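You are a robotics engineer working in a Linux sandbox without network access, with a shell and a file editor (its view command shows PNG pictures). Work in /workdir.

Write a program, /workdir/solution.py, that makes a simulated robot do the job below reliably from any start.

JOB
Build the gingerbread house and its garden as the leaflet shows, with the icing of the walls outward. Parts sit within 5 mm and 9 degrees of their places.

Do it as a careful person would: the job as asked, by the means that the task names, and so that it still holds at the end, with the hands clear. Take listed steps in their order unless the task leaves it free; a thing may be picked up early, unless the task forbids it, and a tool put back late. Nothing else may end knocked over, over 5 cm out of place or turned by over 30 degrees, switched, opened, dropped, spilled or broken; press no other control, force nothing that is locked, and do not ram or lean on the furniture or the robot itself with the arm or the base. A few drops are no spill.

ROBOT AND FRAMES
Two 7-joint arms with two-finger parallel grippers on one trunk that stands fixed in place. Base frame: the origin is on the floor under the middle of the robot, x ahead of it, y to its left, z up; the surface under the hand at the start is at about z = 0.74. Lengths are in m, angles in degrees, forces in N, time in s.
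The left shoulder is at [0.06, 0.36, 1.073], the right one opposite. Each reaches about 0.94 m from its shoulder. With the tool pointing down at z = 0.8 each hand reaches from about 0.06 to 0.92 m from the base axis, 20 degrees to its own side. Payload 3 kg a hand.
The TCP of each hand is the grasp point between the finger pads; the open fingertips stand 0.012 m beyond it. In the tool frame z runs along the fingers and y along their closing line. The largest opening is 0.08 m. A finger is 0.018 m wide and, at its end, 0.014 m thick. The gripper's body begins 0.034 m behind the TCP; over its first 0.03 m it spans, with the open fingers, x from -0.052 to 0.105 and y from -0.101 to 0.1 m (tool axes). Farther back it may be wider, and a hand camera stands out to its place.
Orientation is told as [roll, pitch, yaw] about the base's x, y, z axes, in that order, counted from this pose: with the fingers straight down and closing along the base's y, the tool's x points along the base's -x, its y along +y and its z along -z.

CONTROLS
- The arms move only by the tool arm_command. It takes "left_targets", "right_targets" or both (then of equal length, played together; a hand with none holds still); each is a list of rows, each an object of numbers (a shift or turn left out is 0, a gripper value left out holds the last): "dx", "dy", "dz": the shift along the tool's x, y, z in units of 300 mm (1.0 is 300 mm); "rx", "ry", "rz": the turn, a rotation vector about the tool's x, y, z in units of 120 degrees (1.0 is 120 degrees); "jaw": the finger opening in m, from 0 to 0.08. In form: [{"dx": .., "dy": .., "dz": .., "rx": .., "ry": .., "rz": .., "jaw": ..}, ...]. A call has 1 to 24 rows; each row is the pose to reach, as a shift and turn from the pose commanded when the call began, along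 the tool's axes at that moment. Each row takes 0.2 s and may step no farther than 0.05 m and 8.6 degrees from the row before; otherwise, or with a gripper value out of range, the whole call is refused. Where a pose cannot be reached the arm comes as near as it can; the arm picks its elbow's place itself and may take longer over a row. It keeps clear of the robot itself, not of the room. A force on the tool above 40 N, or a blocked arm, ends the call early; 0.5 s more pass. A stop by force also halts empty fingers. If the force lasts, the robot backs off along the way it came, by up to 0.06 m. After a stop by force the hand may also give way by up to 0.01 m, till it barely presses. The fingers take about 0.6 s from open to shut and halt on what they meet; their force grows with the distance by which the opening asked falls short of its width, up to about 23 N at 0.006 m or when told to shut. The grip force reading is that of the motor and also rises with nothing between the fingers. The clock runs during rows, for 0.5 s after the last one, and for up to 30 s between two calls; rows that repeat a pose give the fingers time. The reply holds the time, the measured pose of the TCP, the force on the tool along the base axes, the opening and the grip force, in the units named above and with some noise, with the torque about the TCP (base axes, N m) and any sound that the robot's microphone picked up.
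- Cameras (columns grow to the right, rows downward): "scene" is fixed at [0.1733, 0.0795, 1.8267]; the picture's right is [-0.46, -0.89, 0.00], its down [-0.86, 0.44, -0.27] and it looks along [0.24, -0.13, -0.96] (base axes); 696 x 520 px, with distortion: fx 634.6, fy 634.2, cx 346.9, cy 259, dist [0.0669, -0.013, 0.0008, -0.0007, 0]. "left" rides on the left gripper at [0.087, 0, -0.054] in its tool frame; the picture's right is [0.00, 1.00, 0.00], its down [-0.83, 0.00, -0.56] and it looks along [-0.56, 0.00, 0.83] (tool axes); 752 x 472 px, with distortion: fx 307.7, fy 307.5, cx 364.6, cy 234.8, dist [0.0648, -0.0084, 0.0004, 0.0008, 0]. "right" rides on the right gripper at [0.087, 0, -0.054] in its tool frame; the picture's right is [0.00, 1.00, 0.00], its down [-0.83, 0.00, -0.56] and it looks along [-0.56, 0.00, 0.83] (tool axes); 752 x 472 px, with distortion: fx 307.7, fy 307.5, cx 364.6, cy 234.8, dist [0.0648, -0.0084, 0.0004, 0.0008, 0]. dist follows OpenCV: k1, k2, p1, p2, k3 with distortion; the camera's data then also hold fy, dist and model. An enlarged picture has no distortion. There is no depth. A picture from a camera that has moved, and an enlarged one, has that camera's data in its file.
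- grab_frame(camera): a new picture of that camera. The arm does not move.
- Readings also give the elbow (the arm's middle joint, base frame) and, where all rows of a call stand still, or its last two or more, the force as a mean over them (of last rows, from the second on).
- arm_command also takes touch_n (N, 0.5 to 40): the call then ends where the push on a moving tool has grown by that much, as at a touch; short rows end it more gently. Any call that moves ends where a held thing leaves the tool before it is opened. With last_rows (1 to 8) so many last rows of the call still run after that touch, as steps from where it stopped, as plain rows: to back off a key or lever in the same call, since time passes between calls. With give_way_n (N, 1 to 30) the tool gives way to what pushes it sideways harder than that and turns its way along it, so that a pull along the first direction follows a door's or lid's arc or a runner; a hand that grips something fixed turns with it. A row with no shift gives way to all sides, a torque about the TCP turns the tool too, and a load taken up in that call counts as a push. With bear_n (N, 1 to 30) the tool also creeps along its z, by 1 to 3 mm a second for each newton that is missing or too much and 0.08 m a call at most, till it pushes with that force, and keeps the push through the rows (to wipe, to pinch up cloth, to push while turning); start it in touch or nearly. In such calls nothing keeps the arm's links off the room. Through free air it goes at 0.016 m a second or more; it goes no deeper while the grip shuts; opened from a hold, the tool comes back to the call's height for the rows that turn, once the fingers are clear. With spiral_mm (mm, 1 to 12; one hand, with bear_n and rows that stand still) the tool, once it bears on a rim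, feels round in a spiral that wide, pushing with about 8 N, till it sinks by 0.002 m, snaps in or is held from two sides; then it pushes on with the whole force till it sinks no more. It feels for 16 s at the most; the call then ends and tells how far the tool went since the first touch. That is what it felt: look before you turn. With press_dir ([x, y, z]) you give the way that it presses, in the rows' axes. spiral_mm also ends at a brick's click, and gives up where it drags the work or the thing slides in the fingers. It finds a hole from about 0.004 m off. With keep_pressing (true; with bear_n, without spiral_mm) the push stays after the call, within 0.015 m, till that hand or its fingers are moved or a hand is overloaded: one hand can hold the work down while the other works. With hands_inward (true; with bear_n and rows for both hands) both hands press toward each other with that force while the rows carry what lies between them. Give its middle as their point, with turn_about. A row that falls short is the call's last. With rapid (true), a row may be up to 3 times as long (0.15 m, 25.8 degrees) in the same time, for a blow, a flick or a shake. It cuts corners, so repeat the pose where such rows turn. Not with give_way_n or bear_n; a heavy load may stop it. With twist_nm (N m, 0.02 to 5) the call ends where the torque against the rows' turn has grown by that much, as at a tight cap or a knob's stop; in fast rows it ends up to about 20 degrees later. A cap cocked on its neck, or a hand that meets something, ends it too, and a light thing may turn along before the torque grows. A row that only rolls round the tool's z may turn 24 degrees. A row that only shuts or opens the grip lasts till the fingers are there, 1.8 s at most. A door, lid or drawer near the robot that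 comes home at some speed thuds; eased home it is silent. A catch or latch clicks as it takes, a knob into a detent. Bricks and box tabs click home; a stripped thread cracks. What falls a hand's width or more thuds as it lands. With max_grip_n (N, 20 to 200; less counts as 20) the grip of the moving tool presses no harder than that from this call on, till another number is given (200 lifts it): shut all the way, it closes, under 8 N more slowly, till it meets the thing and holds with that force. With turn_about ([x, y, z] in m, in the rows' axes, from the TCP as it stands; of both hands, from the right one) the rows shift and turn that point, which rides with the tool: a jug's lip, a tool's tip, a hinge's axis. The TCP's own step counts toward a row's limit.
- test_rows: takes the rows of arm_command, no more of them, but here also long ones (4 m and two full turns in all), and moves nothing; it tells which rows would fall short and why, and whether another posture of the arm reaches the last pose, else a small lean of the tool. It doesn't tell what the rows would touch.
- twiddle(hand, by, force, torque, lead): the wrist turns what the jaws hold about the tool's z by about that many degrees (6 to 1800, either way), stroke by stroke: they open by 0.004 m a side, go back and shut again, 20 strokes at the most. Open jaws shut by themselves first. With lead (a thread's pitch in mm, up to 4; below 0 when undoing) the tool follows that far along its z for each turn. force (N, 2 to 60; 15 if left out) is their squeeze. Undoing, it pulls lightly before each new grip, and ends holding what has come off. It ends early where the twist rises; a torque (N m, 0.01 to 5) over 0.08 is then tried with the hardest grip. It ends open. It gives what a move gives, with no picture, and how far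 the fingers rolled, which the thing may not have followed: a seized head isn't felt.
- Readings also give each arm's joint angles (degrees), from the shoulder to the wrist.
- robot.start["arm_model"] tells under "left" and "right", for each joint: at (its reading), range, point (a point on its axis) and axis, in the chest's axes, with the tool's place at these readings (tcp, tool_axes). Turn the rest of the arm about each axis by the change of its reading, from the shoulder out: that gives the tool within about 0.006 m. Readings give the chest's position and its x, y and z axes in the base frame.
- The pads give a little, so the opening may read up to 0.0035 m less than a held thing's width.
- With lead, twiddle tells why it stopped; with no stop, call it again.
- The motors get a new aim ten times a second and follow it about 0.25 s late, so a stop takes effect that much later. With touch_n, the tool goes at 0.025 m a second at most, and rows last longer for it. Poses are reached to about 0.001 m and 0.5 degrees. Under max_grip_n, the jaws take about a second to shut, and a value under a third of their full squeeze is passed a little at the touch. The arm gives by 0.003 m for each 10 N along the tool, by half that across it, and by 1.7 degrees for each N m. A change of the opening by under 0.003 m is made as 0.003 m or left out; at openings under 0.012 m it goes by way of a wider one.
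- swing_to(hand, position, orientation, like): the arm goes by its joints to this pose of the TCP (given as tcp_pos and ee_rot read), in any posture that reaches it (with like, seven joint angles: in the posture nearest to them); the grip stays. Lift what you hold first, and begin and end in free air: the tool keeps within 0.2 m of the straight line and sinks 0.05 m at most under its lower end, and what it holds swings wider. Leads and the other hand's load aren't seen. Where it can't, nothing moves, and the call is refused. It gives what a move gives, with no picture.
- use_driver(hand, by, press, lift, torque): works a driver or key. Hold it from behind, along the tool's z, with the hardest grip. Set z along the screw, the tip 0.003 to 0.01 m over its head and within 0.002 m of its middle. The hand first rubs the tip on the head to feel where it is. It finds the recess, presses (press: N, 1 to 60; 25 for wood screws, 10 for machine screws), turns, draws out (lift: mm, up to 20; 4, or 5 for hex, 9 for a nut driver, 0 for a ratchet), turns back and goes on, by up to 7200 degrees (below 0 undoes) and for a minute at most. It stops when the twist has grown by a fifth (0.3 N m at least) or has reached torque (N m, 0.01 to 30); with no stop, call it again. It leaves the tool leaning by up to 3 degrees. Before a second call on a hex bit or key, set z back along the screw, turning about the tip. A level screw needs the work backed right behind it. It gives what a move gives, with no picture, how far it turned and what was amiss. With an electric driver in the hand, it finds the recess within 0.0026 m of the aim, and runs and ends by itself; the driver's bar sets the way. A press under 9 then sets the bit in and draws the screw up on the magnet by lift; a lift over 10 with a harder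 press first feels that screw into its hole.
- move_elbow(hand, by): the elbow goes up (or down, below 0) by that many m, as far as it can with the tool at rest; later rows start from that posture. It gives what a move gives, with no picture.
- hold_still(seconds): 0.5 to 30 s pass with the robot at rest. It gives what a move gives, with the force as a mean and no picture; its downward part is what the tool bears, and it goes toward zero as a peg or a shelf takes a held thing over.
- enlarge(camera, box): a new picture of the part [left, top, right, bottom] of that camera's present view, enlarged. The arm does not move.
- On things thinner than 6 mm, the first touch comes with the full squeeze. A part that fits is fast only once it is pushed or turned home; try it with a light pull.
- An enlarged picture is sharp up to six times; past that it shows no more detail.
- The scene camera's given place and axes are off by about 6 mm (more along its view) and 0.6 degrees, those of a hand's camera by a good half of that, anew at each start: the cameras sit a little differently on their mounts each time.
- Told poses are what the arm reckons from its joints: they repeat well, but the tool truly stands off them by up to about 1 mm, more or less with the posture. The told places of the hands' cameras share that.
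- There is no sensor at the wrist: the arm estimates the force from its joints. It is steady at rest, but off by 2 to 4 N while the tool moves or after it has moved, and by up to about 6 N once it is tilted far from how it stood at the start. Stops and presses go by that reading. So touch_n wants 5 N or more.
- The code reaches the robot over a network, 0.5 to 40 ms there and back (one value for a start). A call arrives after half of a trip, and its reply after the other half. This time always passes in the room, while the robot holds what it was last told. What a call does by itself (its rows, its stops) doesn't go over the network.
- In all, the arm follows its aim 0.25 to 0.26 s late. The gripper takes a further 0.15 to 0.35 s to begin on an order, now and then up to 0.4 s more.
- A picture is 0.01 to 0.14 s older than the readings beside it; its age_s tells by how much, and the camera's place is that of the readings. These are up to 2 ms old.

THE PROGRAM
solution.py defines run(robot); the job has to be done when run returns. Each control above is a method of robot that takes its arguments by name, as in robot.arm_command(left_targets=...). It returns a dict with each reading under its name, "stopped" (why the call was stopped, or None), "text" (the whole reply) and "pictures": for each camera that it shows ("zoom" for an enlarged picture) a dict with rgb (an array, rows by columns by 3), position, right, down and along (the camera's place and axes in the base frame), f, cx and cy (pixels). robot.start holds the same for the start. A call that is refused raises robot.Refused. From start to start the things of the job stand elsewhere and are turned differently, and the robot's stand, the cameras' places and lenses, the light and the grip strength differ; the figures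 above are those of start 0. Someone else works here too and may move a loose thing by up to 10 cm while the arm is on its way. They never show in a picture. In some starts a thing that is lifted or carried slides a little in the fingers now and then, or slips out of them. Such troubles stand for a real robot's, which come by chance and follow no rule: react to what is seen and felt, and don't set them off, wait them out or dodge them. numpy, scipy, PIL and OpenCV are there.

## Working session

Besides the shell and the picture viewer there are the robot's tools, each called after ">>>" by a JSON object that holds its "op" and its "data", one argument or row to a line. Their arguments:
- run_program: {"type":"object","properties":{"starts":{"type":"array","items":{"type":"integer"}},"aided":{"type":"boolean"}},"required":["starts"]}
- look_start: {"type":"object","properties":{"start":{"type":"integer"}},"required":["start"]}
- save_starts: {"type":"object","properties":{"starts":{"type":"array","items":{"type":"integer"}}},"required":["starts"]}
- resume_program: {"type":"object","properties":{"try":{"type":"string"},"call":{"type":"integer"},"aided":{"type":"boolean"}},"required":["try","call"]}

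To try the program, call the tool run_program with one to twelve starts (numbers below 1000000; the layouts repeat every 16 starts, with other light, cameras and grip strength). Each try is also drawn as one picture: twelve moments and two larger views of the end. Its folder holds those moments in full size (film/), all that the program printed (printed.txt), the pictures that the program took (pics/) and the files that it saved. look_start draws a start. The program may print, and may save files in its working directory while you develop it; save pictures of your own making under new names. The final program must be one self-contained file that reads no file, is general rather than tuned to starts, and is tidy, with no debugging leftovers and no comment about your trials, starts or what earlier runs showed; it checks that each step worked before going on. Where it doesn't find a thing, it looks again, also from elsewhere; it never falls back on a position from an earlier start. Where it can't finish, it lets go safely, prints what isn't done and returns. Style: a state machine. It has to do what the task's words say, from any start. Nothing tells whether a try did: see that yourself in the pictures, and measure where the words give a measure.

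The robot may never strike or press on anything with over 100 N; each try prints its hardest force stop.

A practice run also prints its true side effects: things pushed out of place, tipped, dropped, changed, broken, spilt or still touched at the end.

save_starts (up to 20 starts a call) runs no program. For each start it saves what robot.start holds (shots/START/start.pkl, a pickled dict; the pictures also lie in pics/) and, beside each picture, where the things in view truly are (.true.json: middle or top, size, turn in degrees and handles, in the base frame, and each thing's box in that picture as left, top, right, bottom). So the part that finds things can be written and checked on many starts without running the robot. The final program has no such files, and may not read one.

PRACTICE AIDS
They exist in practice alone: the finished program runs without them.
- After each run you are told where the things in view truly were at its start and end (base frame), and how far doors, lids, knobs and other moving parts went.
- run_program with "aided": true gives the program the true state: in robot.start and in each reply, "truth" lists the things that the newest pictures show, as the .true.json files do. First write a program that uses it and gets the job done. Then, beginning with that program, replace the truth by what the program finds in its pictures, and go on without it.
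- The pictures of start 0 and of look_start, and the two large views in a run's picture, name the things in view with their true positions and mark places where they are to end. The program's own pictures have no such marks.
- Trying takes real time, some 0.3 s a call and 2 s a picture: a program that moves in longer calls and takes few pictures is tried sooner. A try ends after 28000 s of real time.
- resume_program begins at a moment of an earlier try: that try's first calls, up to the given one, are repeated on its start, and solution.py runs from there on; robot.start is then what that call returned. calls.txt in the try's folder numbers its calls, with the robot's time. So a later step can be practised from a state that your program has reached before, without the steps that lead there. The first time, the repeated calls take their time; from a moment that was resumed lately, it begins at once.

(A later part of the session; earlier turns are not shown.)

```bash
cd /workdir; cat dev/src/65_world.py
```

```text
# ---------------------------------------------------------------------------------------- world

class World:
    """What is believed about the things on the table, and the looks that keep the belief true."""

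    TABLE = ((150, 950), (-750, 750))
    OVERLOOKS = ((480, 240, 1120), (400, 300, 1200), (560, 200, 1180))
    GAUGE_VIEWS = ((0, 0), (45, 39), (-45, 44), (-135, 34), (-90, 4), (-90, 35), (90, 30))
    STANDING = (1.5, 1.5, 0.5, 1.5, 1.0, 1.5)

    def __init__(self, rig):
        self.rig, self.arms = rig, rig.arms
        self.base, self.rack, self.board = self.slabs = [Body(BASE), Body(RACK), Body(BOARD)]
        self.parts, self.leaflets, self.table = [], [], 740.0

    def scene(self, *without):
        return [body for body in self.slabs + self.parts if body.pose is not None and body not in without]

    def unbuilt(self):
        return [part for part in self.parts if part.step is None]

    def waiting(self):
        """The parts that are in sight, not held and not yet built in."""
        return [part for part in self.unbuilt() if part.pose is not None and all(part is not arm.load for arm in self.arms)]

    def floor(self, points):
        return ground(points, self.slabs, self.table)

    def relief(self, *without, extra=(), way=UP):
        beside = [] if self.rack.pose is None else [Body(NEIGHBOURS, self.rack.pose)]
        return Relief([*self.scene(*without), *self.leaflets, *beside, *extra], self.table, way)

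    def planner(self, arm):
        return Planner(arm, self.relief(arm.load))

    def nearest_arms(self, point):
        return self.arms if point[1] > self.base.centre[1] else self.arms[::-1]

    def shift(self, slab, pose):
        """Believes the slab to be at the pose, with all that stands in it."""
        for part in self.scene(*self.slabs):
            if part.slab is slab:
                part.pose = pose @ inverse(slab.pose) @ part.pose
        slab.pose = pose

    def park(self, arm):
        """Takes the arm out of the way, up and to its own side; the other one first if that is the only way."""
        for insist, mover in ((False, arm), (False, arm.other), (True, arm), (True, arm.other), (True, arm)):
            rest = frame((350, 540 * mover.side, 1120), rz=20 * mover.side) @ DOWN
            if (norm(offset(mover.tool, rest)) < 20 or self.planner(mover).go(rest, insist)) and mover is arm:
                return
        raise Setback(f"no free way for the {arm.name} arm")

    def bring(self, arm, tool, joints):
        """Travels with an arm, after taking the other one away if it stands in the way."""
        planner = self.planner(arm)
        if planner.slack(joints[None], True).any() or not planner.way(arm.joints, joints):
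            self.park(arm.other)
        if not planner.visit([(tool, joints)]):
            self.park(arm.other)
            if not planner.go(tool):
                raise Setback(f"no free way for the {arm.name} arm")

    def overlook(self):
        """Views from high above, and the rough poses of the base, the rack and the board in them."""
        views, known = [], self.base.pose is not None
        yaws = heading(self.base.pose[:3, 0]) + np.arange(-45, 46, 3) if known else range(0, 360, 3)
        for x, y, z in self.OVERLOOKS:
            for arm in self.arms:
                self.planner(arm).go(frame((x, y * arm.side, z), ry=20) @ DOWN)
            views += [arm.look() for arm in self.arms]
            base = match_template(views, WHITE, self.table + BASE_HEIGHT, slab_template(BASE), self.TABLE, 4, yaws)
            trays = match_template(views, WOOD | GINGER, self.table + TRAY_HEIGHT, slab_template(RACK), self.TABLE, 4,
                                   range(-180, 0, 3), 2)
            found = base + sorted(trays, key=lambda peak: -peak[1][1, 3])
            if min(score for score, _ in found) > (0.15 if known else 0.3):
                return views, [fit(Body(slab.shape, pose), views, [], SLIDING, (12, 6, 4)).pose
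                               for slab, (_, pose) in zip(self.slabs, found)]
        raise Setback("the base, the rack and the board were not all found")

    def recheck(self):
        """Looks whether the base, the rack or the board has been moved, and follows it.  Returns whether one has."""
        moves = [(slab, pose) for slab, pose in zip(self.slabs, self.overlook()[1])
                 if norm(offset(slab.pose, pose) / (6, 6, 20, 9, 9, 2.5)) > 1]
        for slab, pose in moves:
            self.shift(slab, pose)
        for slab, _ in moves:
            self.sweep(slab.centre, self.waiting())
        return bool(moves)

    def gauge(self, arm):
        """Views of the empty base from several sides, each with the base's fit in it."""
        shots, planner = [], self.planner(arm)
        for yaw, slant in self.GAUGE_VIEWS:
            tool = planner.aimed(self.base.pose[:3, 3], 270, yaw * arm.side, slant)
            if len(shots) < 5 and planner.go(tool):
                view = arm.look()
                found = fit(self.base, [view], [], (10, 10, 8, 0.7, 0.7, 3), (12, 6, 3))
                found = fit(Body(BASE, found.pose), [view], [], FREE, (2, 1.5))
                if found.quality > 0.4:
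                    shots.append((view, found))
        if len(shots) < 3:
            raise Setback(f"the {arm.name} camera did not see the base well")
        return shots

    def survey(self):
        """Finds the slabs, calibrates the cameras on the base and then finds the leaflets and the parts."""
        self.parts = []
        views, (self.base.pose, self.rack.pose, self.board.pose) = self.overlook()
        views = dict(zip(views, itertools.cycle(self.arms)))
        back = moved(self.base.pose, BASE.corners)[:, 0].max()
        self.leaflets = [Body(LEAFLET, frame((back + 20, y, self.table), rz=-90)) for y in (-460, 0, 460)]
        shots = []
        for arm in self.arms[::-1]:
            self.park(arm.other)
            shots += [(arm, view, found) for view, found in self.gauge(arm)]
        mounts, shifts, self.base.pose = calibrate([(self.arms.index(arm), view.pose, found) for arm, view, found in shots],
                                                   self.base.pose)
        self.table = self.base.pose[2, 3] - BASE_HEIGHT
        self.rack.pose[2, 3] = self.board.pose[2, 3] = self.table + TRAY_HEIGHT
        views.update({view: arm for arm, view, _ in shots})
        for arm, mount, shift in zip(self.arms, mounts, shifts):
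            whites = [view.tint(moved(found.pose, BASE.core * (1, 1, 0))) for by, view, found in shots if by is arm]
            gain = 1 / np.median(whites, 0)
            arm.mount, arm.shift, arm.gain = arm.mount @ mount, arm.shift + shift, arm.gain * gain
            for view in (view for view, by in views.items() if by is arm):
                view.pose, view.rgb, view.maps = shifted(view.pose @ mount, shift), view.rgb * np.float32(gain), {}
        peaks = match_template(list(views), WHITE, self.table, leaflet_template, ((back - 40, 1000), (-700, 900)), 4,
                               range(-130, -50, 2), 2)
        self.leaflets = [Body(LEAFLET, pose) for score, pose in peaks if score > 0.55] or self.leaflets
        for slab, kit in ((self.rack, RACK_PARTS), (self.board, BOARD_PARTS)):
            self.parts += [Part(kind, None if home is None else slab, None if home is None else slab.pose @ home)
                           for kind, home in kit]
        self.sweep(self.rack.centre, self.parts[:len(RACK_PARTS)])
        self.sweep(self.board.centre, self.parts[len(RACK_PARTS):])

    def sweep(self, place, parts):
        """Looks over a place from three sides, and finds the slab that is nearest to it and the parts anew."""
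        slab = min(self.slabs, key=lambda slab: norm(slab.centre - place))
        middle = np.r_[place[:2], slab.pose[2, 3]] + (-20, 25 * (slab is self.board), 0)
        points = middle + box((-120, 0, 120), (-150, 0, 150), (25,))
        views = self.views_of(points, self.scene(), 3, (320,), (5, 30), None)
        self.follow(slab, views, 0 if slab is not self.base else 1)
        self.locate(parts, views, middle)

    def locate(self, parts, views, middle, reach=260):
        """Checks the parts against the views, and searches round the middle for those that are not where they were."""
        def shown(part):
            return sum(view.sees(part.marks, self.scene(part), 8).mean() for view in views) > 1.2

        missed = {}
        for part in parts:
            if part.pose is not None and shown(part):
                found = self.fit_part(part, views)
                if found.quality > (0.25 if part.slab else 0.5):
                    part.pose = found.pose
                else:
                    missed[part], part.pose, part.slab = Part(part.kind, part.slab, part.pose), None, None
        for part in parts * 2:
            if part.pose is None:
                self.find(part, views, middle, reach)
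        for part in parts:
            if part.pose is not None:
                self.face(part, views)
            elif part in missed and not shown(missed[part]):
                part.pose, part.slab = missed[part].pose, missed[part].slab

    def pry(self, part):
        """Looks closely at the spot where there was a trace of a lost part."""
        spot, radius = part.trace, part.shape.radius
        points = spot + box((-radius, 0, radius), (-radius, 0, radius), (8,))
        views = self.views_of(points, self.scene(), 3, (230, 290), (12, 30, 48), radius + 60)
        self.locate([part], views, spot, radius + 30)

    def vacancies(self, kind):
        """The empty places that are meant for parts of a kind, each as its slab and the pose of a part in it."""
        taken = [part.pose[:3, 3] for part in self.scene(*self.slabs) if part.kind is kind]
        kits = (self.rack, RACK_PARTS), (self.board, BOARD_PARTS), (self.base, [step[:2] for step in STEPS])
        places = [(slab, slab.pose @ home) for slab, kit in kits for owner, home in kit
                  if owner is kind and home is not None]
        return [(slab, pose) for slab, pose in places if all(norm(place - pose[:3, 3]) > 10 for place in taken)]

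    def find(self, part, views, middle, reach):
        """Looks for a lost part in the empty places that are meant for it, and then all round the middle."""
        for slab, pose in self.vacancies(part.kind):
            found = self.fit_part(Part(part.kind, slab, pose), views)
            if found.quality > 0.55:
                part.pose, part.slab = found.pose, slab
                return
        if (found := self.discover(part, views, middle, reach)) and found.quality > 0.55:
            part.pose = found.pose
            part.slab = self.holder(part)

    def discover(self, part, views, middle, reach):
        """The best fit of a loose part anywhere round the middle, or None.  A roof panel may lie on its red knob."""
        top = 130 if norm((middle - self.base.centre)[:2]) < 130 else 90
        area = np.r_[middle[:2] - reach, self.table + 3], np.r_[middle[:2] + reach, self.table + top]
        colours, fits, part.trace = list(dict.fromkeys(part.shape.colours)), [], None
        for choice in [colours] + [[GINGER]] * (part.kind is ROOF_PANEL):
            if not any(found.quality > 0.7 for found in fits):
                search = Search(part.kind, choice, views, self.scene(part), self.floor)
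                seeds = search.seeds(area, 6)
                part.trace = seeds[0] if seeds else part.trace
                fits += search.fits(seeds)[:1]
        best = max(fits, key=lambda found: found.quality, default=None)
        return best and self.fit_loose(part, views, best.pose)

    def holder(self, part):
        """The slab in which the part stands, or None."""
        if part.kind.depth > 10 and part.pose[2, 2] > 0.97:
            for slab in self.slabs:
                foot = moved(inverse(slab.pose), part.foot)
                if foot[2] < -7 and (np.abs(foot[:2]) < slab.shape.corners[:, :2].max(0) - 8).all():
                    return slab
        return None

    def face(self, part, views):
        """Believes a wall to be turned round if the views show its icing on the other side."""
        if part.shape in (GABLE, WALL):
            front, back = (sum(view.icing(Body(part.shape, part.pose @ spin), self.scene(part)) for view in views)
                           for spin in part.shape.spins)
            if back > front + 15:
                part.pose = part.pose @ HALF_TURN

    def fit_part(self, part, views):
        """The fit of a part near where it is believed to be, standing in its hole or lying loose."""
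        if part.slab is None:
            return self.fit_loose(part, views, part.pose)
        if not part.kind.depth:
            return self.judge(part, views)
        spread = self.STANDING if part.shape.colours[0] == GINGER else (1.5, 1.5, 0.7, 3, 3, 20)
        return fit(part, views, self.scene(part), spread, axes=part.mouth)

    def fit_loose(self, part, views, pose):
        """The fit of a loose part near a pose.  On the white base, the lollipop's stick has no outline to go by."""
        scene = self.scene(part)
        found = refine(part.kind, slid(part.kind, pose, views, scene), views, scene, self.floor)
        if part.kind is not LOLLY or not ground(found.pose[:3, 3], [self.base], 0.0):
            return found
        flat = shifted(LOLLY.rests[0], (*found.pose[:2, 3], self.base.pose[2, 3]))
        flat = fit(Body(LOLLIPOP, swivelled(flat, views, scene)[0]), views, scene, (5, 5, 0.6, 0.3, 0.3, 1),
                   axes=frame(flat[:3, 3]))
        options = [(*swivelled(option.pose, views, scene), option.quality + bonus)
                   for option, bonus in ((flat, 0.1), (found, 0))]
        pose, _, quality = max(options, key=lambda option: option[1] + option[2])
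        return found._replace(pose=pose, quality=quality)

    def gather(self, views, count, middle, radius, distances, slants, worth, witness=None):
        """Adds views of a place until there are count of them, each from the viewpoint that is then worth most.

        They are taken by the nearer arm if it can, or else by the witness, a planner for the arm that holds nothing.
        """
        for arm in [witness.arm] if witness else sorted(self.nearest_arms(middle), key=lambda arm: bool(arm.load)):
            if len(views) < count and not witness:
                self.park(arm.other)
            planner = witness or self.planner(arm)
            while len(views) < count and planner.visit(planner.viewpoints(middle, distances, slants, worth)):
                views.append(arm.look(middle if radius else None, radius))

    def views_of(self, points, scene, count, distances, slants, radius):
        """Views that show most of the points, from different sides."""
        views, middle = [], points.mean(0)

        def worth(camera):
            apart = min([angle(middle - camera.origin, middle - view.origin) for view in views], default=0)
< truncated lines 268-328 >
...oved, and where it is laid down in between if one grip will not do."""

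    def __init__(self, world):
        self.world = world

    def goal(self, step):
        base = self.world.base
        return Target(base.pose @ shifted(step.goal, (step.aside, 0, 0)), base, step.kind.depth, step.kind.drops, step)

    def planners(self, part, relief):
        return [Planner(arm, relief) for arm in self.world.nearest_arms(part.centre)]

    @staticmethod
    def cheapest(planners, kind, pickings, target, bound=np.inf):
        """The best plan of the nearer arm, unless the other has a much better one; or None."""
        plan = planners[0].plan(kind, pickings, target, bound)
        if not plan or plan.cost > 5:
            return planners[1].plan(kind, pickings, target, plan.cost - 1.5 if plan else bound) or plan
        return plan

    def direct(self, part, target):
        """The plan for bringing the part to the target with one grip, or None."""
        relief = self.world.relief(part)
        return self.cheapest(self.planners(part, relief), part.kind, relief.pickings(part, part.kind.holds), target)

    def ways(self, part):
        """The ways by which a hand may come down to a part: straight and, near the house, leaning away from it."""
        outward = (part.centre - moved(self.world.base.pose, HOUSE))[:2]
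        return [UP] + [UP + 0.8 * frame(rz=heading(outward) + yaw)[:3, 0] for yaw in (0, 40, -40) if norm(outward) < 120]

    def pickings(self, part):
        """The part's own holds by which it can be taken; and then a choice of all holds, by all ways."""
        yield self.world.relief(part).pickings(part, part.kind.holds)
        grips, sorts = part.kind.holds + chance_holds(part.kind.shape), {}
        found = [picking for way in self.ways(part) for picking in self.world.relief(part, way=way).pickings(part, grips)]
        for hold, stances in sorted(found, key=lambda picking: picking[0].cost + picking[1][0].cost):
            sorts.setdefault(tuple(np.round(hold.tool[:3] * (2, 2, 2, 0.04)).ravel()), (hold, stances))
        yield list(sorts.values())[:60]

    def route(self, part, target, shun):
        """The plan for the part's next move toward the target or, with a part to shun, only out of the way; or None."""
        planners = self.planners(part, self.world.relief(part))
        for pickings in filter(None, self.pickings(part)):
            plan = None if shun else self.cheapest(planners, part.kind, pickings, target)
            if not plan or plan.cost > 9:
                if part.kind.depth > 10 and not (shun or part.slab):
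                    plan = self.relay(planners, part, pickings, target, plan.cost if plan else np.inf) or plan
                if part.detours < 7 and (part.pegged or not (plan and plan.relay)):
                    plan = self.detour(planners, part, pickings, target, shun, plan.cost + 1 if plan else np.inf) or plan
            if plan:
                return plan
        return None

    def shelves(self, part, rest, shun):
        """Targets at which the part could be set on the board, the roomiest first; shun is a part to keep away from."""
        board, others = self.world.board, [other for other in self.world.waiting() if other is not part]
        spots = moved(board.pose, box(range(-90, 91, 15), range(-120, 121, 15), (0,)))
        room = np.full(len(spots), 100.0)
        for other in others:
            tall = other is shun or other.marks[:, 2].max() > board.pose[2, 3] + 35
            room = np.minimum(room, norm(spots[:, None, :2] - other.marks[:, :2]).min(1) - 40 * tall)
        room -= norm(spots - board.centre) / 5
        relief, rest = self.world.relief(part), shifted(rest, -moved(rest, part.shape.centre) * (1, 1, 0))
        yaws, used = range(0, 360, 360 if len(part.kind.spins) > 2 and rest[2, 2] > 0.99 else 45), []
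        for spot in spots[np.argsort(-room)]:
            if len(used) < 4 and all(norm(spot - other) >= 55 for other in used):
                poses = np.array([frame(spot, rz=heading(board.pose[:3, 0]) + yaw) @ rest for yaw in yaws])
                points = moved(poses, part.shape.skin)
                fits = ((np.abs(moved(inverse(board.pose), points)[..., :2]) < (112, 147)).all((1, 2))
                        & (relief.clearance(points + 9 * UP) >= 8))
                used += [spot] * bool(fits.any())
                yield from map(Target, poses[fits])

    def refuge(self, arm, width, origin, tried):
        """Where the held part can be put down again: in the hole that it came from, on the board, or where it lay."""
        part, planner = arm.load, self.world.planner(arm)
        shelves = (self.shelves(part, rest, None) for rest in part.layings())
        for stage in itertools.chain([origin] if origin.slab and not tried else [], *shelves, [origin]):
            if planner.best_stance(planner.relief.placings(part.kind, inverse(arm.held), width, stage)):
                return stage
        raise Setback("there is no place to put the part down")

    def detour(self, planners, part, pickings, target, shun, bound):
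        """The plan for setting the part down so that it is easy to bring to the target from there; or None.

        It is set on the board or, if it is pegged and due, stood in its own hole at another turn.
        Where no stage leads on at once, it may still be worth bringing the part out into the open.
        """
        kind, relief, best = part.kind, planners[0].relief, None
        usable = [hold for hold in kind.holds if relief.placings(kind, hold.tool, hold.width, target)]
        dead_end = 30 if shun or not part.slab else np.inf
        for rank, rest in enumerate(part.layings() if usable or shun else ()):
            steady = rank < len(kind.layings or kind.rests)
            if (best and bound < 30) or (not steady and (best or bound < dead_end)):
                break
            stages = list(self.shelves(part, rest, shun))
            if part.pegged and not (shun or part.slab or rank):
                stages += [Target(target.pose @ frame(rz=yaw), target.slab, target.depth, target.drops)
                           for yaw in range(45, 360 // len(kind.spins), 45)]
            for stage in stages:
                plan = self.cheapest(planners, kind, pickings, stage, bound)
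                if not plan or (best and bound < 30 and best.cost < plan.cost + 0.5 and not stage.slab
                                and norm(best.target.pose[:3, 3] - stage.pose[:3, 3]) > 50):
                    continue
                onward = relief.pickings(Part(kind, stage.slab, stage.pose), usable * steady)
                onward = self.cheapest(planners, kind, onward, target, bound - plan.cost)
                total = plan.cost + (onward.cost if onward else dead_end + 4 * rank)
                if total < bound:
                    bound, best = total, plan
        return best

    def relay(self, planners, part, pickings, target, bound):
        """The plans of two hands: one lifts a fallen part and offers it upright, the other takes it on.  Or None."""
        world, best = self.world, None
        for giver, taker in (planners, planners[::-1]):
            slab = world.rack if taker.arm.side > 0 else world.board
            for (hold, stances), yaw in itertools.product(pickings, range(0, 360, 30)):
                pose = frame((*slab.centre[:2], world.table + 230), rz=yaw)
                tool = pose @ hold.tool
                if tool[1, 2] * taker.arm.side < 0.8 or tool[2, 0] > 0 or hold.cost + stances[0].cost >= bound:
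                    continue
                pick, posture = giver.best_stance(stances), giver.posture(tool)
                if pick and posture:
                    cost = 3 + hold.cost + pick.cost + posture[0] / 2
                    beside = Relief(hand_bodies(tool, hold.width), world.table)
                    takings = beside.pickings(Part(part.kind, slab, pose), part.kind.holds, WIDE_GAPS)
                    if onward := taker.plan(part.kind, takings, target, bound - cost):
                        bound = cost + onward.cost
                        best = Plan(bound, giver.arm, hold, pick, target, Relay(tool, posture[1], onward))
        return best

    def within_reach(self, part, *without, extra=(), bound=11):
        """Whether the part could be gripped by one of its own holds, with some things taken away and others added."""
        relief = self.world.relief(part, *without, extra=extra)
        planners = self.planners(part, relief)
        return any(planner.best_stance(stances, bound - hold.cost)
                   for hold, stances in relief.pickings(part, part.kind.holds) for planner in planners)

    def obstacle(self, part):
        """The loose or pegged part that has to be moved before this one can be gripped or else dragged; or None."""
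        near = sorted((other for other in self.world.waiting()
                       if other is not part and other.detours < 2 and other.slab is not self.world.rack),
                      key=lambda other: norm(other.centre - part.centre) + 100 * (other.kind is CANDY_CANE))[:5]
        for frees, counts in ((self.within_reach, (1, 2, 3)), (self.drag, (0, 1))):
            for group in itertools.chain(*(itertools.combinations(near, count) for count in counts)):
                if frees(part, *group) and (not group or any(map(self.within_reach, group))):
                    return next(filter(self.within_reach, group), None)
        return None

    def slides(self, part, *without):
        """The straight paths along the ground after which a part would be easier to grip, each after what it gains.

        The part may turn and sway a little to get past things, and may go down a step.
        A path has to gain at its last two stations, since a pushed part lags behind.
        """
        world, relief, marks = self.world, self.world.relief(part, *without), part.marks
        fixed = world.relief(part, *without, *(other for other in world.waiting() if not other.slab))
        middle, fallen = marks.mean(0), part.tipped(1)
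        skin, grips = moved(part.pose, part.shape.skin) - middle, part.kind.holds[::1 + len(part.kind.holds) // 90]
        front = min(middle[0], *(moved(slab.pose, slab.shape.corners)[:, 0].min() - 30 for slab in world.slabs))
        yaws = [heading(slab.pose[:3, 0]) + yaw for slab in world.slabs for yaw in range(0, 360, 90)
                if norm(slab.centre - middle) < 220]

        def overlap(poses):
            points = moved(poses, skin)
            return (fixed.height(points) > points[..., 2] + 2.5).sum(-1)

        def trouble(pose, lying):
            pickings = relief.pickings(Part(part.kind, None, lying), grips)
            return (min([14] + [hold.cost + stances[0].cost for hold, stances in pickings])
                    + 15 * relief.crowding(moved(pose, marks - middle), world.floor(pose[:3, 3])))

        at_first, sunk = trouble(frame(middle), part.pose), overlap(frame(middle))
        for yaw in [*range(0, 360, 20), *yaws]:
            path, pose, before = np.outer(range(8, 150, 8), frame(rz=yaw)[:3, 0]), frame(middle), np.inf
            sways = sorted(itertools.product((0, 2, -2, 4, -4), (0, 5, -5)), key=lambda sway: norm(sway))
            for count, shift in enumerate(path, 1):
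                poses = np.array([shifted(pose, path[0] + side / 8 * np.cross(UP, path[0])) @ frame(rz=turn)
                                  for side, turn in sways])
                fits = np.flatnonzero(overlap(poses) <= sunk)
                if not fits.size or middle[0] + shift[0] < front or norm(poses[fits[0], :3, 3] - middle - shift) > 14:
                    break
                pose = poses[fits[0]]
                if count == 1 or count % 2 == 0:
                    floor = world.floor(pose[:3, 3])
                    after = trouble(pose, raised(pose, floor - middle[2]) @ fallen) + 3 * (floor < world.floor(middle) - 5)
                    gain, before = at_first - max(before, after) - count / 12, after
                    if gain > 0:
                        yield gain, path[:count]

    def drag(self, part, *without):
        """How the shut fingers can slide a part free, by a push on its side or else pressed on its top; or None."""
        world, best, bound = self.world, None, np.inf
        slides = [] if part.slab else sorted(self.slides(part, *without), key=lambda slide: -slide[0])
        reliefs = [(world.relief(part, *without, way=way), world.relief(*without, way=way)) for way in self.ways(part)]
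        planners = self.planners(part, reliefs[0][0])

        @cache
        def starts(*push):
            tools, costs = contacts(part, np.array(push))
            found = []
            for relief, with_part in reliefs:
                room = relief.hand_clearance(shifted(tools, 5 * np.array(push)), 0)
                index = np.argsort(costs + tightness(room))[:min(150, (room >= 0.9).sum())]
                if index.size and (index := index[with_part.hand_clearance(tools[index], 0) >= 0.9][:60]).size:
                    found.append((relief, tools[index], costs[index] + norm(relief.way - UP) - 3 * push[2], room[index]))
            return found

        for gain, path in slides:
            for push in (unit(path[0]), -UP) if 1 - gain < bound else ():
                for relief, tools, costs, room in starts(*push):
                    if (costs + tightness(room)).min() - gain >= bound:
                        continue
                    rooms = [relief.hand_clearance(shifted(tools, 5 * push + shift), 0) for shift in path]
                    totals = costs + tightness(np.min([room, *rooms], 0)) - gain
                    stances = [Stance(totals[k], tools[k], relief.way) for k in np.argsort(totals)]
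                    for planner in planners:
                        if stance := planner.best_stance(stances, bound - 0.5):
                            best, bound = Drag(planner.arm, stance, push, path[-1]), stance.cost
        return best

    def hindrance(self, step, needed):
        """A loose part to move before the step, as it lies on the base or would be hard to grip afterwards; or None."""
        world, built = self.world, Body(step.kind.shape, self.goal(step).pose)
        loose = [part for part in world.waiting() if not part.slab]
        for part in loose:
            if part is needed or part.detours > 1:
                continue
            if ground(part.centre, [world.base], 0.0):
                return part
            if (part.kind is step.kind or part.detours or norm(part.centre - built.centre) > 220
                    or self.within_reach(part, *loose, extra=[built], bound=7)):
                continue
            if self.within_reach(part, *loose, bound=7) or (
                    not self.within_reach(part, *loose, extra=[built])
                    and (self.within_reach(part, *loose) or not self.within_reach(part, *world.waiting()))):
                return part
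        return None
```

```bash
cd /workdir; cat dev/src/40_parts.py; cat dev/src/35_search.py
```

```text
# ---------------------------------------------------------------------------------------- parts

Hold = namedtuple("Hold", "tool width cost")
Kind = namedtuple("Kind", "name shape holds spins depth drops rests layings", defaults=(None,))
Step = namedtuple("Step", "kind goal entry_turn aside", defaults=(0, 0))


def distance_to(bodies, points):
    """How far the points stay from the bodies, at the least; below zero where they reach into them."""
    return min((moved(inverse(body.pose), points) @ planes[:, :3].T + planes[:, 3]).max(1).min()
               for body in bodies for planes in body.shape.planes)


def sunk_share(bodies, points):
    """The share of the points that lie well inside the bodies."""
    return np.any([(moved(inverse(body.pose), points) @ planes[:, :3].T + planes[:, 3]).max(1) < -2
                   for body in bodies for planes in body.shape.planes], 0).mean()


def hand_bodies(tool, opening):
    return [Body(PALM, tool)] + [Body(FINGER, tool @ side @ frame((0, opening / 2, 0))) for side in (np.eye(4), HALF_TURN)]


def holds(shape, width, places, tilts=(0,), plane=np.eye(4), contact=None):
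    """Poses of the tool in the part's frame, closing along the y of the plane.

    Places are (x, z, cost) in that plane.  With a line of contact, a hold costs more the less of it the pads cover.
    """
    found = []
    for (x, z, cost), tilt, side in itertools.product(places, tilts, (np.eye(4), HALF_TURN)):
        tool = plane @ frame((x, 0, z), ry=tilt) @ DOWN @ side
        covered = 12.0
        if contact is not None:
            line = moved(inverse(tool) @ plane, np.linspace(*contact, 21))
            covered = ((np.abs(line[:, 0]) < 8.5) & (np.abs(line[:, 2] - 2.5) < 9)).mean() * norm(line[0] - line[-1])
        palm, *fingers = hand_bodies(tool, width + 5)
        if covered > 3.5 and distance_to([palm], shape.skin) > 5 and distance_to(fingers, shape.skin) > 1:
            found.append(Hold(tool, width, cost + 2.5 * ramp(covered, 10, 3)))
    return found


def both_ways(shape, width, places, tilts, plane, contact=None):
    """Like holds, and the same mirrored in x."""
    return [hold for sign in (1, -1) for hold in holds(
        shape, width, [(sign * x, z, cost) for x, z, cost in places], [sign * tilt for tilt in tilts], plane, contact)]


@cache
def chance_holds(shape):
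    """Holds between parallel faces, drawn at random, for a part that lies so that none of its own holds will do."""
    random, count, found = np.random.default_rng(0), 24000 // len(shape.spins), []
    faces = np.vstack([hull.points[hull.simplices] for hull in shape.hulls])
    areas = norm(np.cross(faces[:, 1] - faces[:, 0], faces[:, 2] - faces[:, 0]))
    index = random.choice(len(faces), count, p=areas / areas.sum())
    points = np.einsum("sc,sck->sk", random.dirichlet((1, 1, 1), count), faces[index])
    normals = np.vstack([hull.equations[:, :3] for hull in shape.hulls])[index]
    enter, leave = np.swapaxes([crossing(planes, points, normals) for planes in shape.planes], 0, 1)
    near, far = np.where(enter < leave, enter, 0).min(0), np.where(enter < leave, leave, 0).max(0)
    planes, middles = np.vstack(shape.planes), points + normals * (near + far)[:, None] / 2
    for middle, closing, width in zip(middles, normals, far - near):
        ends = middle + np.outer((-0.5, 0.5), width * closing)
        sides = planes[np.abs(ends @ planes[:, :3].T + planes[:, 3]).argmin(-1), :3]
        if np.abs(sides @ closing).min() < 0.92:
            continue
        tool, across = np.eye(4), unit(np.cross(closing, random.normal(size=3)))
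        tool[:3, :3], on_pad = np.c_[across, closing, np.cross(across, closing)], random.uniform((-6, 0, -2), (6, 0, 9.5))
        tool[:3, 3] = middle - tool[:3, :3] @ on_pad
        x, y, z = moved(inverse(tool), shape.skin).T
        if 6.5 < width < 72 and z.min() > -29 and not (np.abs(y[(np.abs(x) < 10) & (z < 15)]) > width / 2 + 1.2).any():
            lever = norm(np.cross(shape.core.mean(0) - middle, closing))
            found.append(Hold(tool, width, 1 + lever / 20 + 2 * ramp(on_pad[2], 6.5, 9.5) + ramp(abs(on_pad[0]), 3, 6)))
    return found


def resting(shape, pose):
    """The pose, raised or lowered so that the shape touches the ground."""
    return raised(pose, -moved(pose, shape.corners)[:, 2].min())


def gumdrop_kind(name, shape):
    """A gumdrop that is laid down aslant falls on its foot, or else on its side."""
    across = partial(holds, shape, 17.5, contact=((0, 0, 1), (0, 0, 16)))
    grips = (across([(x, z, x / 8) for x in (0, 4) for z in (15, 18, 21)], (0,))
             + across([(x, z, x / 20) for x in (0, 4, 7) for z in (15, 18, 21)], (20, 30, 36, 42, 48))
             + across([(7.5, z, 0.3) for z in (9, 12, 15)], (42, 48, 55, 62, 70, 90, 135))
             + across([(9.5, 14, 0.8)], (55, 62, 70))
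             + across([(0, 2, 0.5), (4, 2, 1)], (135, 155, 180))
             + holds(shape, 20, [(x, 6, 1) for x in (0, 4)], plane=frame((0, 0, 10), rx=90)))
    return Kind(name, shape, grips, shape.spins, 6, ((0.8, 0), (2, 0.3), (3.5, 1.5)),
                *([resting(shape, frame(ry=tilt)) for tilt in tilts] for tilts in ((0, 91.8, 180), (0, 24, 91.8, 130))))


ONE_WAY = np.eye(4)[None]
ACROSS = frame(rz=90)
SLOT_DROPS = ((1.5, 0), (5, 0.3), (8, 0.8))
RETURN_DROPS = ((0.8, 0), (4, 1), (8, 2))
LOOSE_DROPS = RETURN_DROPS + ((14, 4), (22, 6))
LYING_PLATE = (frame((0, 0, 4), rx=90), frame((0, 0, 4), rx=-90))


def plate_kind(name, shape, heights, foot, tilts=(0,), spins=ONE_WAY, depth=14, drops=SLOT_DROPS):
    """A plate is held by its faces at one of the heights; if it has fallen over, by its foot's width and height."""
    grips = holds(shape, 8, [(0, z, 0.4 * rank) for rank, z in enumerate(heights)], tilts)
    grips += both_ways(shape, foot[0], [(9.5, foot[1], 0), (11, foot[1], 1.5)], (90,), ACROSS)
    return Kind(name, shape, grips, spins, depth, drops, LYING_PLATE)


FRONT_GABLE = plate_kind("front gable", GABLE, (70, 76), (60, -11.5), (0, 15, -15))
BACK_GABLE = FRONT_GABLE._replace(name="back gable")
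SIDE_WALL = plate_kind("side wall", WALL, (44, 48, 52), (48, -11.5))
TREE_FOOT = plate_kind("lower tree half", LOWER_TREE, (38, 42, 48), (28, -11.5), (0, 15, -15), LOWER_TREE.spins)
TREE_TOP = plate_kind("upper tree half", UPPER_TREE, (62, 65, 68, 71, 74), (62, 1), (0, 15, -15), UPPER_TREE.spins, 33,
                      ((5, 0), (9, 0.2), (13, 0.4), (17, 0.8), (21, 1.5)))
FENCE_PANEL = plate_kind("fence", FENCE, (18, 22, 26, 29, 32), (44, -11.5), (0, 15, -15, 30, -30, 45, -45))
ROOF_PANEL = Kind("roof panel", ROOF,
                  holds(ROOF, 20, [(0, 22, 0)]) + holds(ROOF, 20, [(0, 22, 1)], plane=ACROSS)
                  + holds(ROOF, 20, [(0, 24, 1.2)], (18, -18, 35, -35)),
                  ROOF.spins, 0, ((2.0, 0),), (frame(),), [resting(ROOF, frame(rx=tilt)) for tilt in (0, 25, 50, 70)])
SUGAR_STICK = Kind("sugar stick", STICK,
                   holds(STICK, 14, [(x, z, cost + abs(z) / 25) for x, cost in ((6, 0), (7.5, 0.6), (9, 2))
                                     for z in (0, -20, 20, -40, 40)], (90,))
                   + holds(STICK, 14, [(9.5, z, 1.5 + abs(z) / 25) for z in (0, -20, 20, -40, 40)], (62, 118)),
                   STICK.spins, 0, ((2.5, 0), (4.5, 0.4), (6.5, 1.5)), (frame((0, 0, 7), ry=90),))
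CANDY_CANE = Kind("candy cane", CANE,
                  holds(CANE, 9.8, [(4, 48, 0), (8, 54, 0.1), (12, 55, 0.3), (17, 54, 0.5), (12, 60, 0.9)],
                        (0, 15, -15, 30, -30))
                  + both_ways(CANE, 33.8, [(0, 47, 0.5)], (10, 20, 30), frame((12, 0, 0), rz=90))
                  + both_ways(CANE, 33.8, [(8.5, 44, 2), (11.5, 45, 3)], (45, 90), frame((12, 0, 0), rz=90))
                  + both_ways(CANE, 9.8, [(8.7, z, 2.5) for z in (-6, 10, 24)], (90,), ACROSS),
                  ONE_WAY, 14, SLOT_DROPS, (frame((0, 0, 4.9), rx=90), frame((0, 0, 4.9), rx=-90)))
LOLLY = Kind("lollipop", LOLLIPOP,
             holds(LOLLIPOP, 10, [(0, 3, 0), (4, 4, 0.3), (-4, 4, 0.3)], (0, 20, -20, 35, -35, 50, -50, 65, -65, 80, -80))
             + both_ways(LOLLIPOP, 29.3, [(0, 0, 0), (9, 0, 0), (11.7, 1, 0), (11.7, 2.5, 0)], (40, 50, 60, 90), ACROSS,
                         ((-5, 0, 0), (5, 0, 0)))
             + [hold for turn, aside in ((25, 0), (45, 1), (60, 5)) for sign in (1, -1)
                for hold in both_ways(LOLLIPOP, 29.3, [(9, aside, 0.5 + aside / 4)], (90,),
                                      frame(ry=sign * turn) @ ACROSS)],
             LOLLIPOP.spins, 14, ((0, 0), (4, 1), (8, 2)), (frame((0, 0, 5), rx=90), frame((0, 0, 15), ry=77.2)))
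RED_DROP = gumdrop_kind("red gumdrop", RED_GUMDROP)
GREEN_DROP = gumdrop_kind("green gumdrop", GREEN_GUMDROP)

# The steps of the leaflet, in the base's frame: x to the right as seen from the garden, y to the back.
# The icing of a plate is on its -y face.  A side wall comes down askew, since it only just fits between the gables.
# A roof panel is let go a little nearer to the ridge, from where it slides against the lips of the gables.
STEPS = [Step(FRONT_GABLE, frame((0, -16, 0))), Step(BACK_GABLE, frame((0, 76, 0), rz=180)),
         Step(SIDE_WALL, frame((42, 30, 0), rz=90), 28), Step(SIDE_WALL, frame((-42, 30, 0), rz=-90), 28),
         Step(ROOF_PANEL, frame((-30.7, 30, 75.1), ry=-35), aside=2.2),
         Step(ROOF_PANEL, frame((30.7, 30, 75.1), ry=35), aside=-2.2),
         Step(SUGAR_STICK, frame((0, 30, 102), rx=90)),
         Step(TREE_FOOT, frame((108, 44, 0))), Step(TREE_FOOT, frame((-108, 44, 0))),
         Step(TREE_TOP, frame((108, 44, 0), rz=90)), Step(TREE_TOP, frame((-108, 44, 0), rz=90)),
         Step(LOLLY, frame((-116, -38, 44.3))),
         Step(CANDY_CANE, frame((-62, -52, 0), rz=180)), Step(CANDY_CANE, frame((62, -52, 0))),
         Step(RED_DROP, frame((-21, -52, -6))), Step(GREEN_DROP, frame((21, -52, -6))),
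         Step(GREEN_DROP, frame((-21, -90, -6))), Step(RED_DROP, frame((21, -90, -6))),
         Step(FENCE_PANEL, frame((98, -90, 0))), Step(FENCE_PANEL, frame((-98, -90, 0)))]
PEGGED = (CANDY_CANE, LOLLY)
HOUSE = (0, 30, 0)

# Where the kit keeps its parts, in the frames of the rack and of the board.  Parts with no place lie loose.
RACK_PARTS = [(FRONT_GABLE, frame((42, 55, 0))), (BACK_GABLE, frame((-42, 110, 0))),
              (TREE_TOP, frame((70, 110, -14))), (TREE_TOP, frame((-70, 55, -14)))]
RACK_PARTS += [(kind, frame((x, y, 0))) for kind, y in ((SIDE_WALL, 0), (TREE_FOOT, -55), (FENCE_PANEL, -110))
               for x in (53, -53)]
BOARD_PARTS = [(CANDY_CANE, frame((-80, -65.5, 0), ry=3)), (CANDY_CANE, frame((56, -65.5, 0), ry=3)),
               (ROOF_PANEL, None), (ROOF_PANEL, None), (SUGAR_STICK, None), (LOLLY, frame((0, -65.5, 44.8))),
               (RED_DROP, None), (RED_DROP, None), (GREEN_DROP, None), (GREEN_DROP, None)]


class Part(Body):
    """A part of the kit: where it is believed to be, the slab that it stands in and the step that it has done.

    While it is lost, its trace is where something of its colour was last seen.
    """

    def __init__(self, kind, slab, pose):
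        super().__init__(kind.shape, pose)
        self.kind, self.slab, self.step, self.trace, self.detours = kind, slab, None, None, 0

    @property
    def marks(self):
        return moved(self.pose, self.shape.core)

    @property
    def foot(self):
        """The end of the part that goes into a hole; else its middle."""
        return moved(self.pose, (0, 0, self.shape.corners[:, 2].min())) if self.kind.depth else self.centre

    @property
    def mouth(self):
        """The part's axes, at the height of the top of the slab that it stands in."""
        return shifted(self.pose, self.pose[:3, 2] * (self.slab.pose[2, 3] - self.pose[2, 3]))

    @property
    def pegged(self):
        return any(self.kind is kind for kind in PEGGED)

    def bears(self, other):
        """Whether another part rests on this one in the finished house."""
        load = TREE_TOP if self.kind is TREE_FOOT else ROOF_PANEL if self.shape in (GABLE, WALL) else None
        return other.kind is load and norm((other.centre - self.centre)[:2]) < 64

    def tipped(self, share):
        """The part's pose on the ground at the origin, when it has fallen by a share of the way to its nearest rest."""
        ups = (np.array(self.kind.rests)[:, None] @ self.kind.spins)[..., 2, :3].reshape(-1, 3) @ self.pose[:3, :3].T
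        turn = Rotation.align_vectors([UP], [UP + share * (ups[np.argmax(ups[:, 2])] - UP)])[0].as_rotvec(degrees=True)
        return resting(self.kind.shape, twist(np.r_[0, 0, 0, turn]) @ shifted(self.pose, -self.marks.mean(0)))

    def layings(self):
        """The poses in which the part may be laid down: those of its kind, then ones from which it falls to rest."""
        return [*(self.kind.layings or self.kind.rests), *map(self.tipped, (0.65, 0.35, 0))]


def slid(kind, pose, views, scene):
    """The pose; of the sugar stick, one slid along its length if that fits several views clearly better."""
    if kind is not SUGAR_STICK or len(views) < 2:
        return pose
    fits = {shift: fit(Body(STICK, pose @ frame((0, 0, shift))), views, scene, (2, 2, 3, 2, 2, 1), (5, 3, 1.5))
            for shift in range(-56, 57, 8)}
    best = max(fits.values(), key=lambda found: found.quality)
    return best.pose if best.quality > max(fits[0].quality + 0.06, 0.4) else pose


def swivelled(pose, views, scene):
    """The lollipop's pose, turned about its head to where the views show the streak of its stick; and how clearly."""
    poses = pose @ twist(np.outer(range(0, 360, 2), (0, 0, 0, 0, 1, 0)))
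    scores = np.mean([view.streaks(moved(poses, np.outer(range(-18, -56, -2), UP)), scene) for view in views], 0)
    scores = ndimage.gaussian_filter1d(scores, 1.5, mode="wrap") - 0.5 * ramp(poses[:, 2, 2], -0.2, -0.6)
    return poses[np.argmax(scores)], scores.max()


def refine(kind, pose, views, scene, floor, again=True):
    """The best fit of a loose part near a pose; where the part could rest flat on the ground, that is preferred."""
    shape, free = kind.shape, fit(Body(kind.shape, pose), views, scene)
    turn, sink, doubt = (181, 15, 0.2) if shape.radius < 20 else (25, 7, 0.05)
    centre, rests, scores = moved(free.pose, shape.centre), [], [(free.quality - doubt, free)]
    options = [frame(rz=yaw) @ rest for rest in kind.rests for yaw in range(0, 360, 5)]
    for rest in sorted(options, key=lambda option: difference(shape, option, free.pose)[1]):
        if difference(shape, rest, free.pose)[1] < turn and all(difference(shape, rest, old)[1] > 40 for old in rests):
            rests.append(rest)
    for rest, level in itertools.product(rests, np.unique(floor(centre + box((-4, 4), (-4, 4), (0,))))):
        middle = moved(rest, shape.centre)
        if abs(level + middle[2] - centre[2]) < sink:
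            rest = shifted(rest, np.r_[centre[:2] - middle[:2], level])
            found = fit(Body(shape, rest), views, scene, (5, 5, 0.6, 0.3, 0.3, 25), (5, 3.5, 2, 1.5),
                        frame(moved(rest, shape.centre)))
            scores.append((found.quality - 0.1 * (rest[2, 2] < -0.9), found))
    best = max(scores, key=lambda pair: pair[0])[1]
    if again and difference(shape, best.pose, free.pose)[0] > 2.5:
        return refine(kind, best.pose, views, scene, floor, False)
    return best


def ground(points, slabs, table):
    """The height of the table, or of the slab on it, under each point."""
    height = np.full(points.shape[:-1], table)
    for body in slabs:
        local = moved(inverse(body.pose), points)
        height[(np.abs(local[..., :2]) < body.shape.pieces[0][:, :2].max(0)).all(-1)] = body.pose[2, 3]
    return height


class Search:
    """Looks for a loose thing in views of a scene, by where some of its colours agree in all of the views."""

    TURNS = twist(np.c_[np.zeros((8000, 3)), Rotation.random(8000, 0).as_rotvec(degrees=True)])

    def __init__(self, kind, colours, views, scene, floor):
        self.shape, self.views, self.scene, self.floor = kind.shape, views, scene, floor
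        self.random, self.mark = np.random.default_rng(0), colours[0]
        self.marked = self.shape.core[self.shape.core_colour == self.mark]
        self.maps = {colour: [self.unexplained(view, colour) for view in views] for colour in colours}
        self.anchor = frame(-self.marked.mean(0))
        rests = [frame(rz=yaw) @ rest for rest in kind.rests for yaw in range(0, 360, 10)]
        self.rests = np.array(rests) @ inverse(self.anchor)
        self.rests[:, :2, 3] = 0
        self.halo = self.round_plate() if self.mark == GINGER else None

    def round_plate(self):
        """Points a little outside the edge of a plate, in its plane."""
        low, high = self.marked.min(0), self.marked.max(0)
        thin = np.argmin(high - low) == np.arange(3)
        points = np.where(thin, (low + high) / 2, self.random.uniform(low - 12, high + 12, (2000, 3)))
        gaps = np.min([(points @ planes[:, :3].T + planes[:, 3]).max(1) for planes in self.shape.planes], 0)
        return thinned(points[(gaps > 5) & (gaps < 8)], 12)

    def unexplained(self, view, colour):
        """The view's map of a colour with stripes and icing closed, and with 0 where known things may have that colour."""
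        colour = RED if colour == STRIPED else colour
        image = view.map(colour)
        if self.mark == STRIPED or colour == GINGER:
            width = int(view.focus[0] / (45 if colour == GINGER else 30)) | 1
            image = cv2.morphologyEx(image, cv2.MORPH_CLOSE, cv2.getStructuringElement(cv2.MORPH_ELLIPSE, (width, width)))
        if colour == GINGER:
            image = np.where(ndimage.binary_fill_holes(image > 0), np.maximum(image, view.map(RED | YELLOW | WHITE)), image)
        return image * ~view.cover(self.scene, colour | GINGER * (colour in (RED, GREEN)))

    def seeds(self, area, count):
        """Points in the area, a pair of corners, where something of the thing's colour seems to be."""
        step, size = 4.0, norm(self.marked - self.marked.mean(0)).max()
        xs, ys, zs = (np.arange(low, high, step) for low, high in zip(*area))
        points = np.stack(np.meshgrid(zs, ys, xs, indexing="ij")[::-1], -1)
        votes = sum(np.maximum(view.sample(image, points.reshape(-1, len(xs), 3))[0], -0.5)
                    for view, image in zip(self.views, self.maps[self.mark])).reshape(points.shape[:3])
        votes = ndimage.gaussian_filter(np.maximum(votes - 0.8, 0) * (points[..., 2] > self.floor(points[0])),
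                                        min(size / 3, 9) / step)
        seeds = []
        while len(seeds) < count and votes.max() > 0.03:
            seeds.append(points.reshape(-1, 3)[np.argmax(votes)])
            votes[norm(points - seeds[-1]) < min(1.3 * size, 30)] = 0
        return seeds

    def agreement(self, poses, weights):
        """For each pose of the thing's middle: how well it would lie within its colours, and above the ground."""
        def seen(colour, points, worths):
            return sum(weight * np.interp(view.sample(image, points)[0], (-1, 0, 1), worths)
                       for view, image, weight in zip(self.views, self.maps[colour], weights) if weight) / weights.sum()

        total, flat = 0.0, poses.reshape(-1, 4, 4) @ self.anchor
        for colour in self.maps:
            points = moved(flat, self.shape.core[self.shape.core_colour == colour])
            sunk = ramp(self.floor(points) - points[..., 2], 0, 8)
            total += (seen(colour, points, (-1.7, 0.55, 1)) - 2.5 * sunk).mean(1) / len(self.maps)
        if self.halo is not None:
            total += seen(GINGER, moved(flat, self.halo), (0.1, 0, -0.6)).mean(1)
        return total.reshape(poses.shape[:-2])

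    def distinct(self, poses, count, turn):
        """The numbers of the first of the poses that differ from each other."""
        kept = []
        for k, pose in enumerate(poses):
            gaps = (norm(np.divide(difference(self.shape, pose, poses[j]), (12, turn))) for j in kept)
            if len(kept) < count and all(gap > 1 for gap in gaps):
                kept.append(k)
        return kept

    def climb(self, poses, weights, resting):
        """From some of the best of these poses, climbs to better agreement; a resting thing only slides and spins."""
        poses = poses[np.argsort(-self.agreement(poses, weights))[:100]]
        poses = poses[self.distinct(poses @ self.anchor, 4 if resting or self.shape.radius < 20 else 20, 30)]
        upright = np.abs(poses[:, 2, :3])
        spreads = np.r_[np.ptp(self.marked, axis=0) / 9 + 2, 11, 11, 11] * np.where(resting, np.c_[1 - upright, upright], 1)
        for _ in range(12):
            steps = self.random.normal(size=(len(poses), 90, 6)) * spreads[:, None]
            best = np.argsort(-self.agreement(poses[:, None] @ twist(steps.reshape(-1, 6)).reshape(-1, 90, 4, 4), weights))
            steps = np.take_along_axis(steps, best[:, :12, None], 1)
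            poses, spreads = poses @ twist(steps.mean(1)), 0.4 * spreads + 0.6 * np.sqrt((steps ** 2).mean(1))
        return zip(self.agreement(poses, weights) + 0.08 * resting, poses @ self.anchor)

    def guesses(self, seed):
        """Some different poses near the seed that agree well with the views, each after its score."""
        weights = np.array([view.sees(seed + box((-5, 5), (-5, 5), (3,)), self.scene, 8).mean() for view in self.views])
        if np.count_nonzero(weights) < 2:
            return []
        spots = self.random.choice(self.marked, len(self.TURNS)) - self.marked.mean(0)
        return [*self.climb(frame(seed) @ self.TURNS @ twist(np.c_[-0.7 * spots, 0 * spots]), weights, False),
                *self.climb(frame((*seed[:2], self.floor(seed[None])[0])) @ self.rests, weights, True)]

    def fits(self, seeds):
        """The fits of the shape near the seeds that reach into nothing else, the best first."""
        guesses = sorted((guess for seed in seeds for guess in self.guesses(seed)), key=lambda guess: -guess[0])
        guesses = [guess for guess in guesses if guess[0] > max(0, guesses[0][0] - 0.5)]
        fits = [(guesses[k][0], fit(Body(self.shape, guesses[k][1]), self.views, self.scene, reaches=(6, 4, 2.5, 1.5)))
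                for k in self.distinct([pose for _, pose in guesses], 14, 18)]
        return [found for _, found in sorted(fits, key=lambda pair: -pair[1].quality - 0.5 * pair[0])
                if sunk_share(self.scene, moved(found.pose, self.shape.core)) < 0.25]
```

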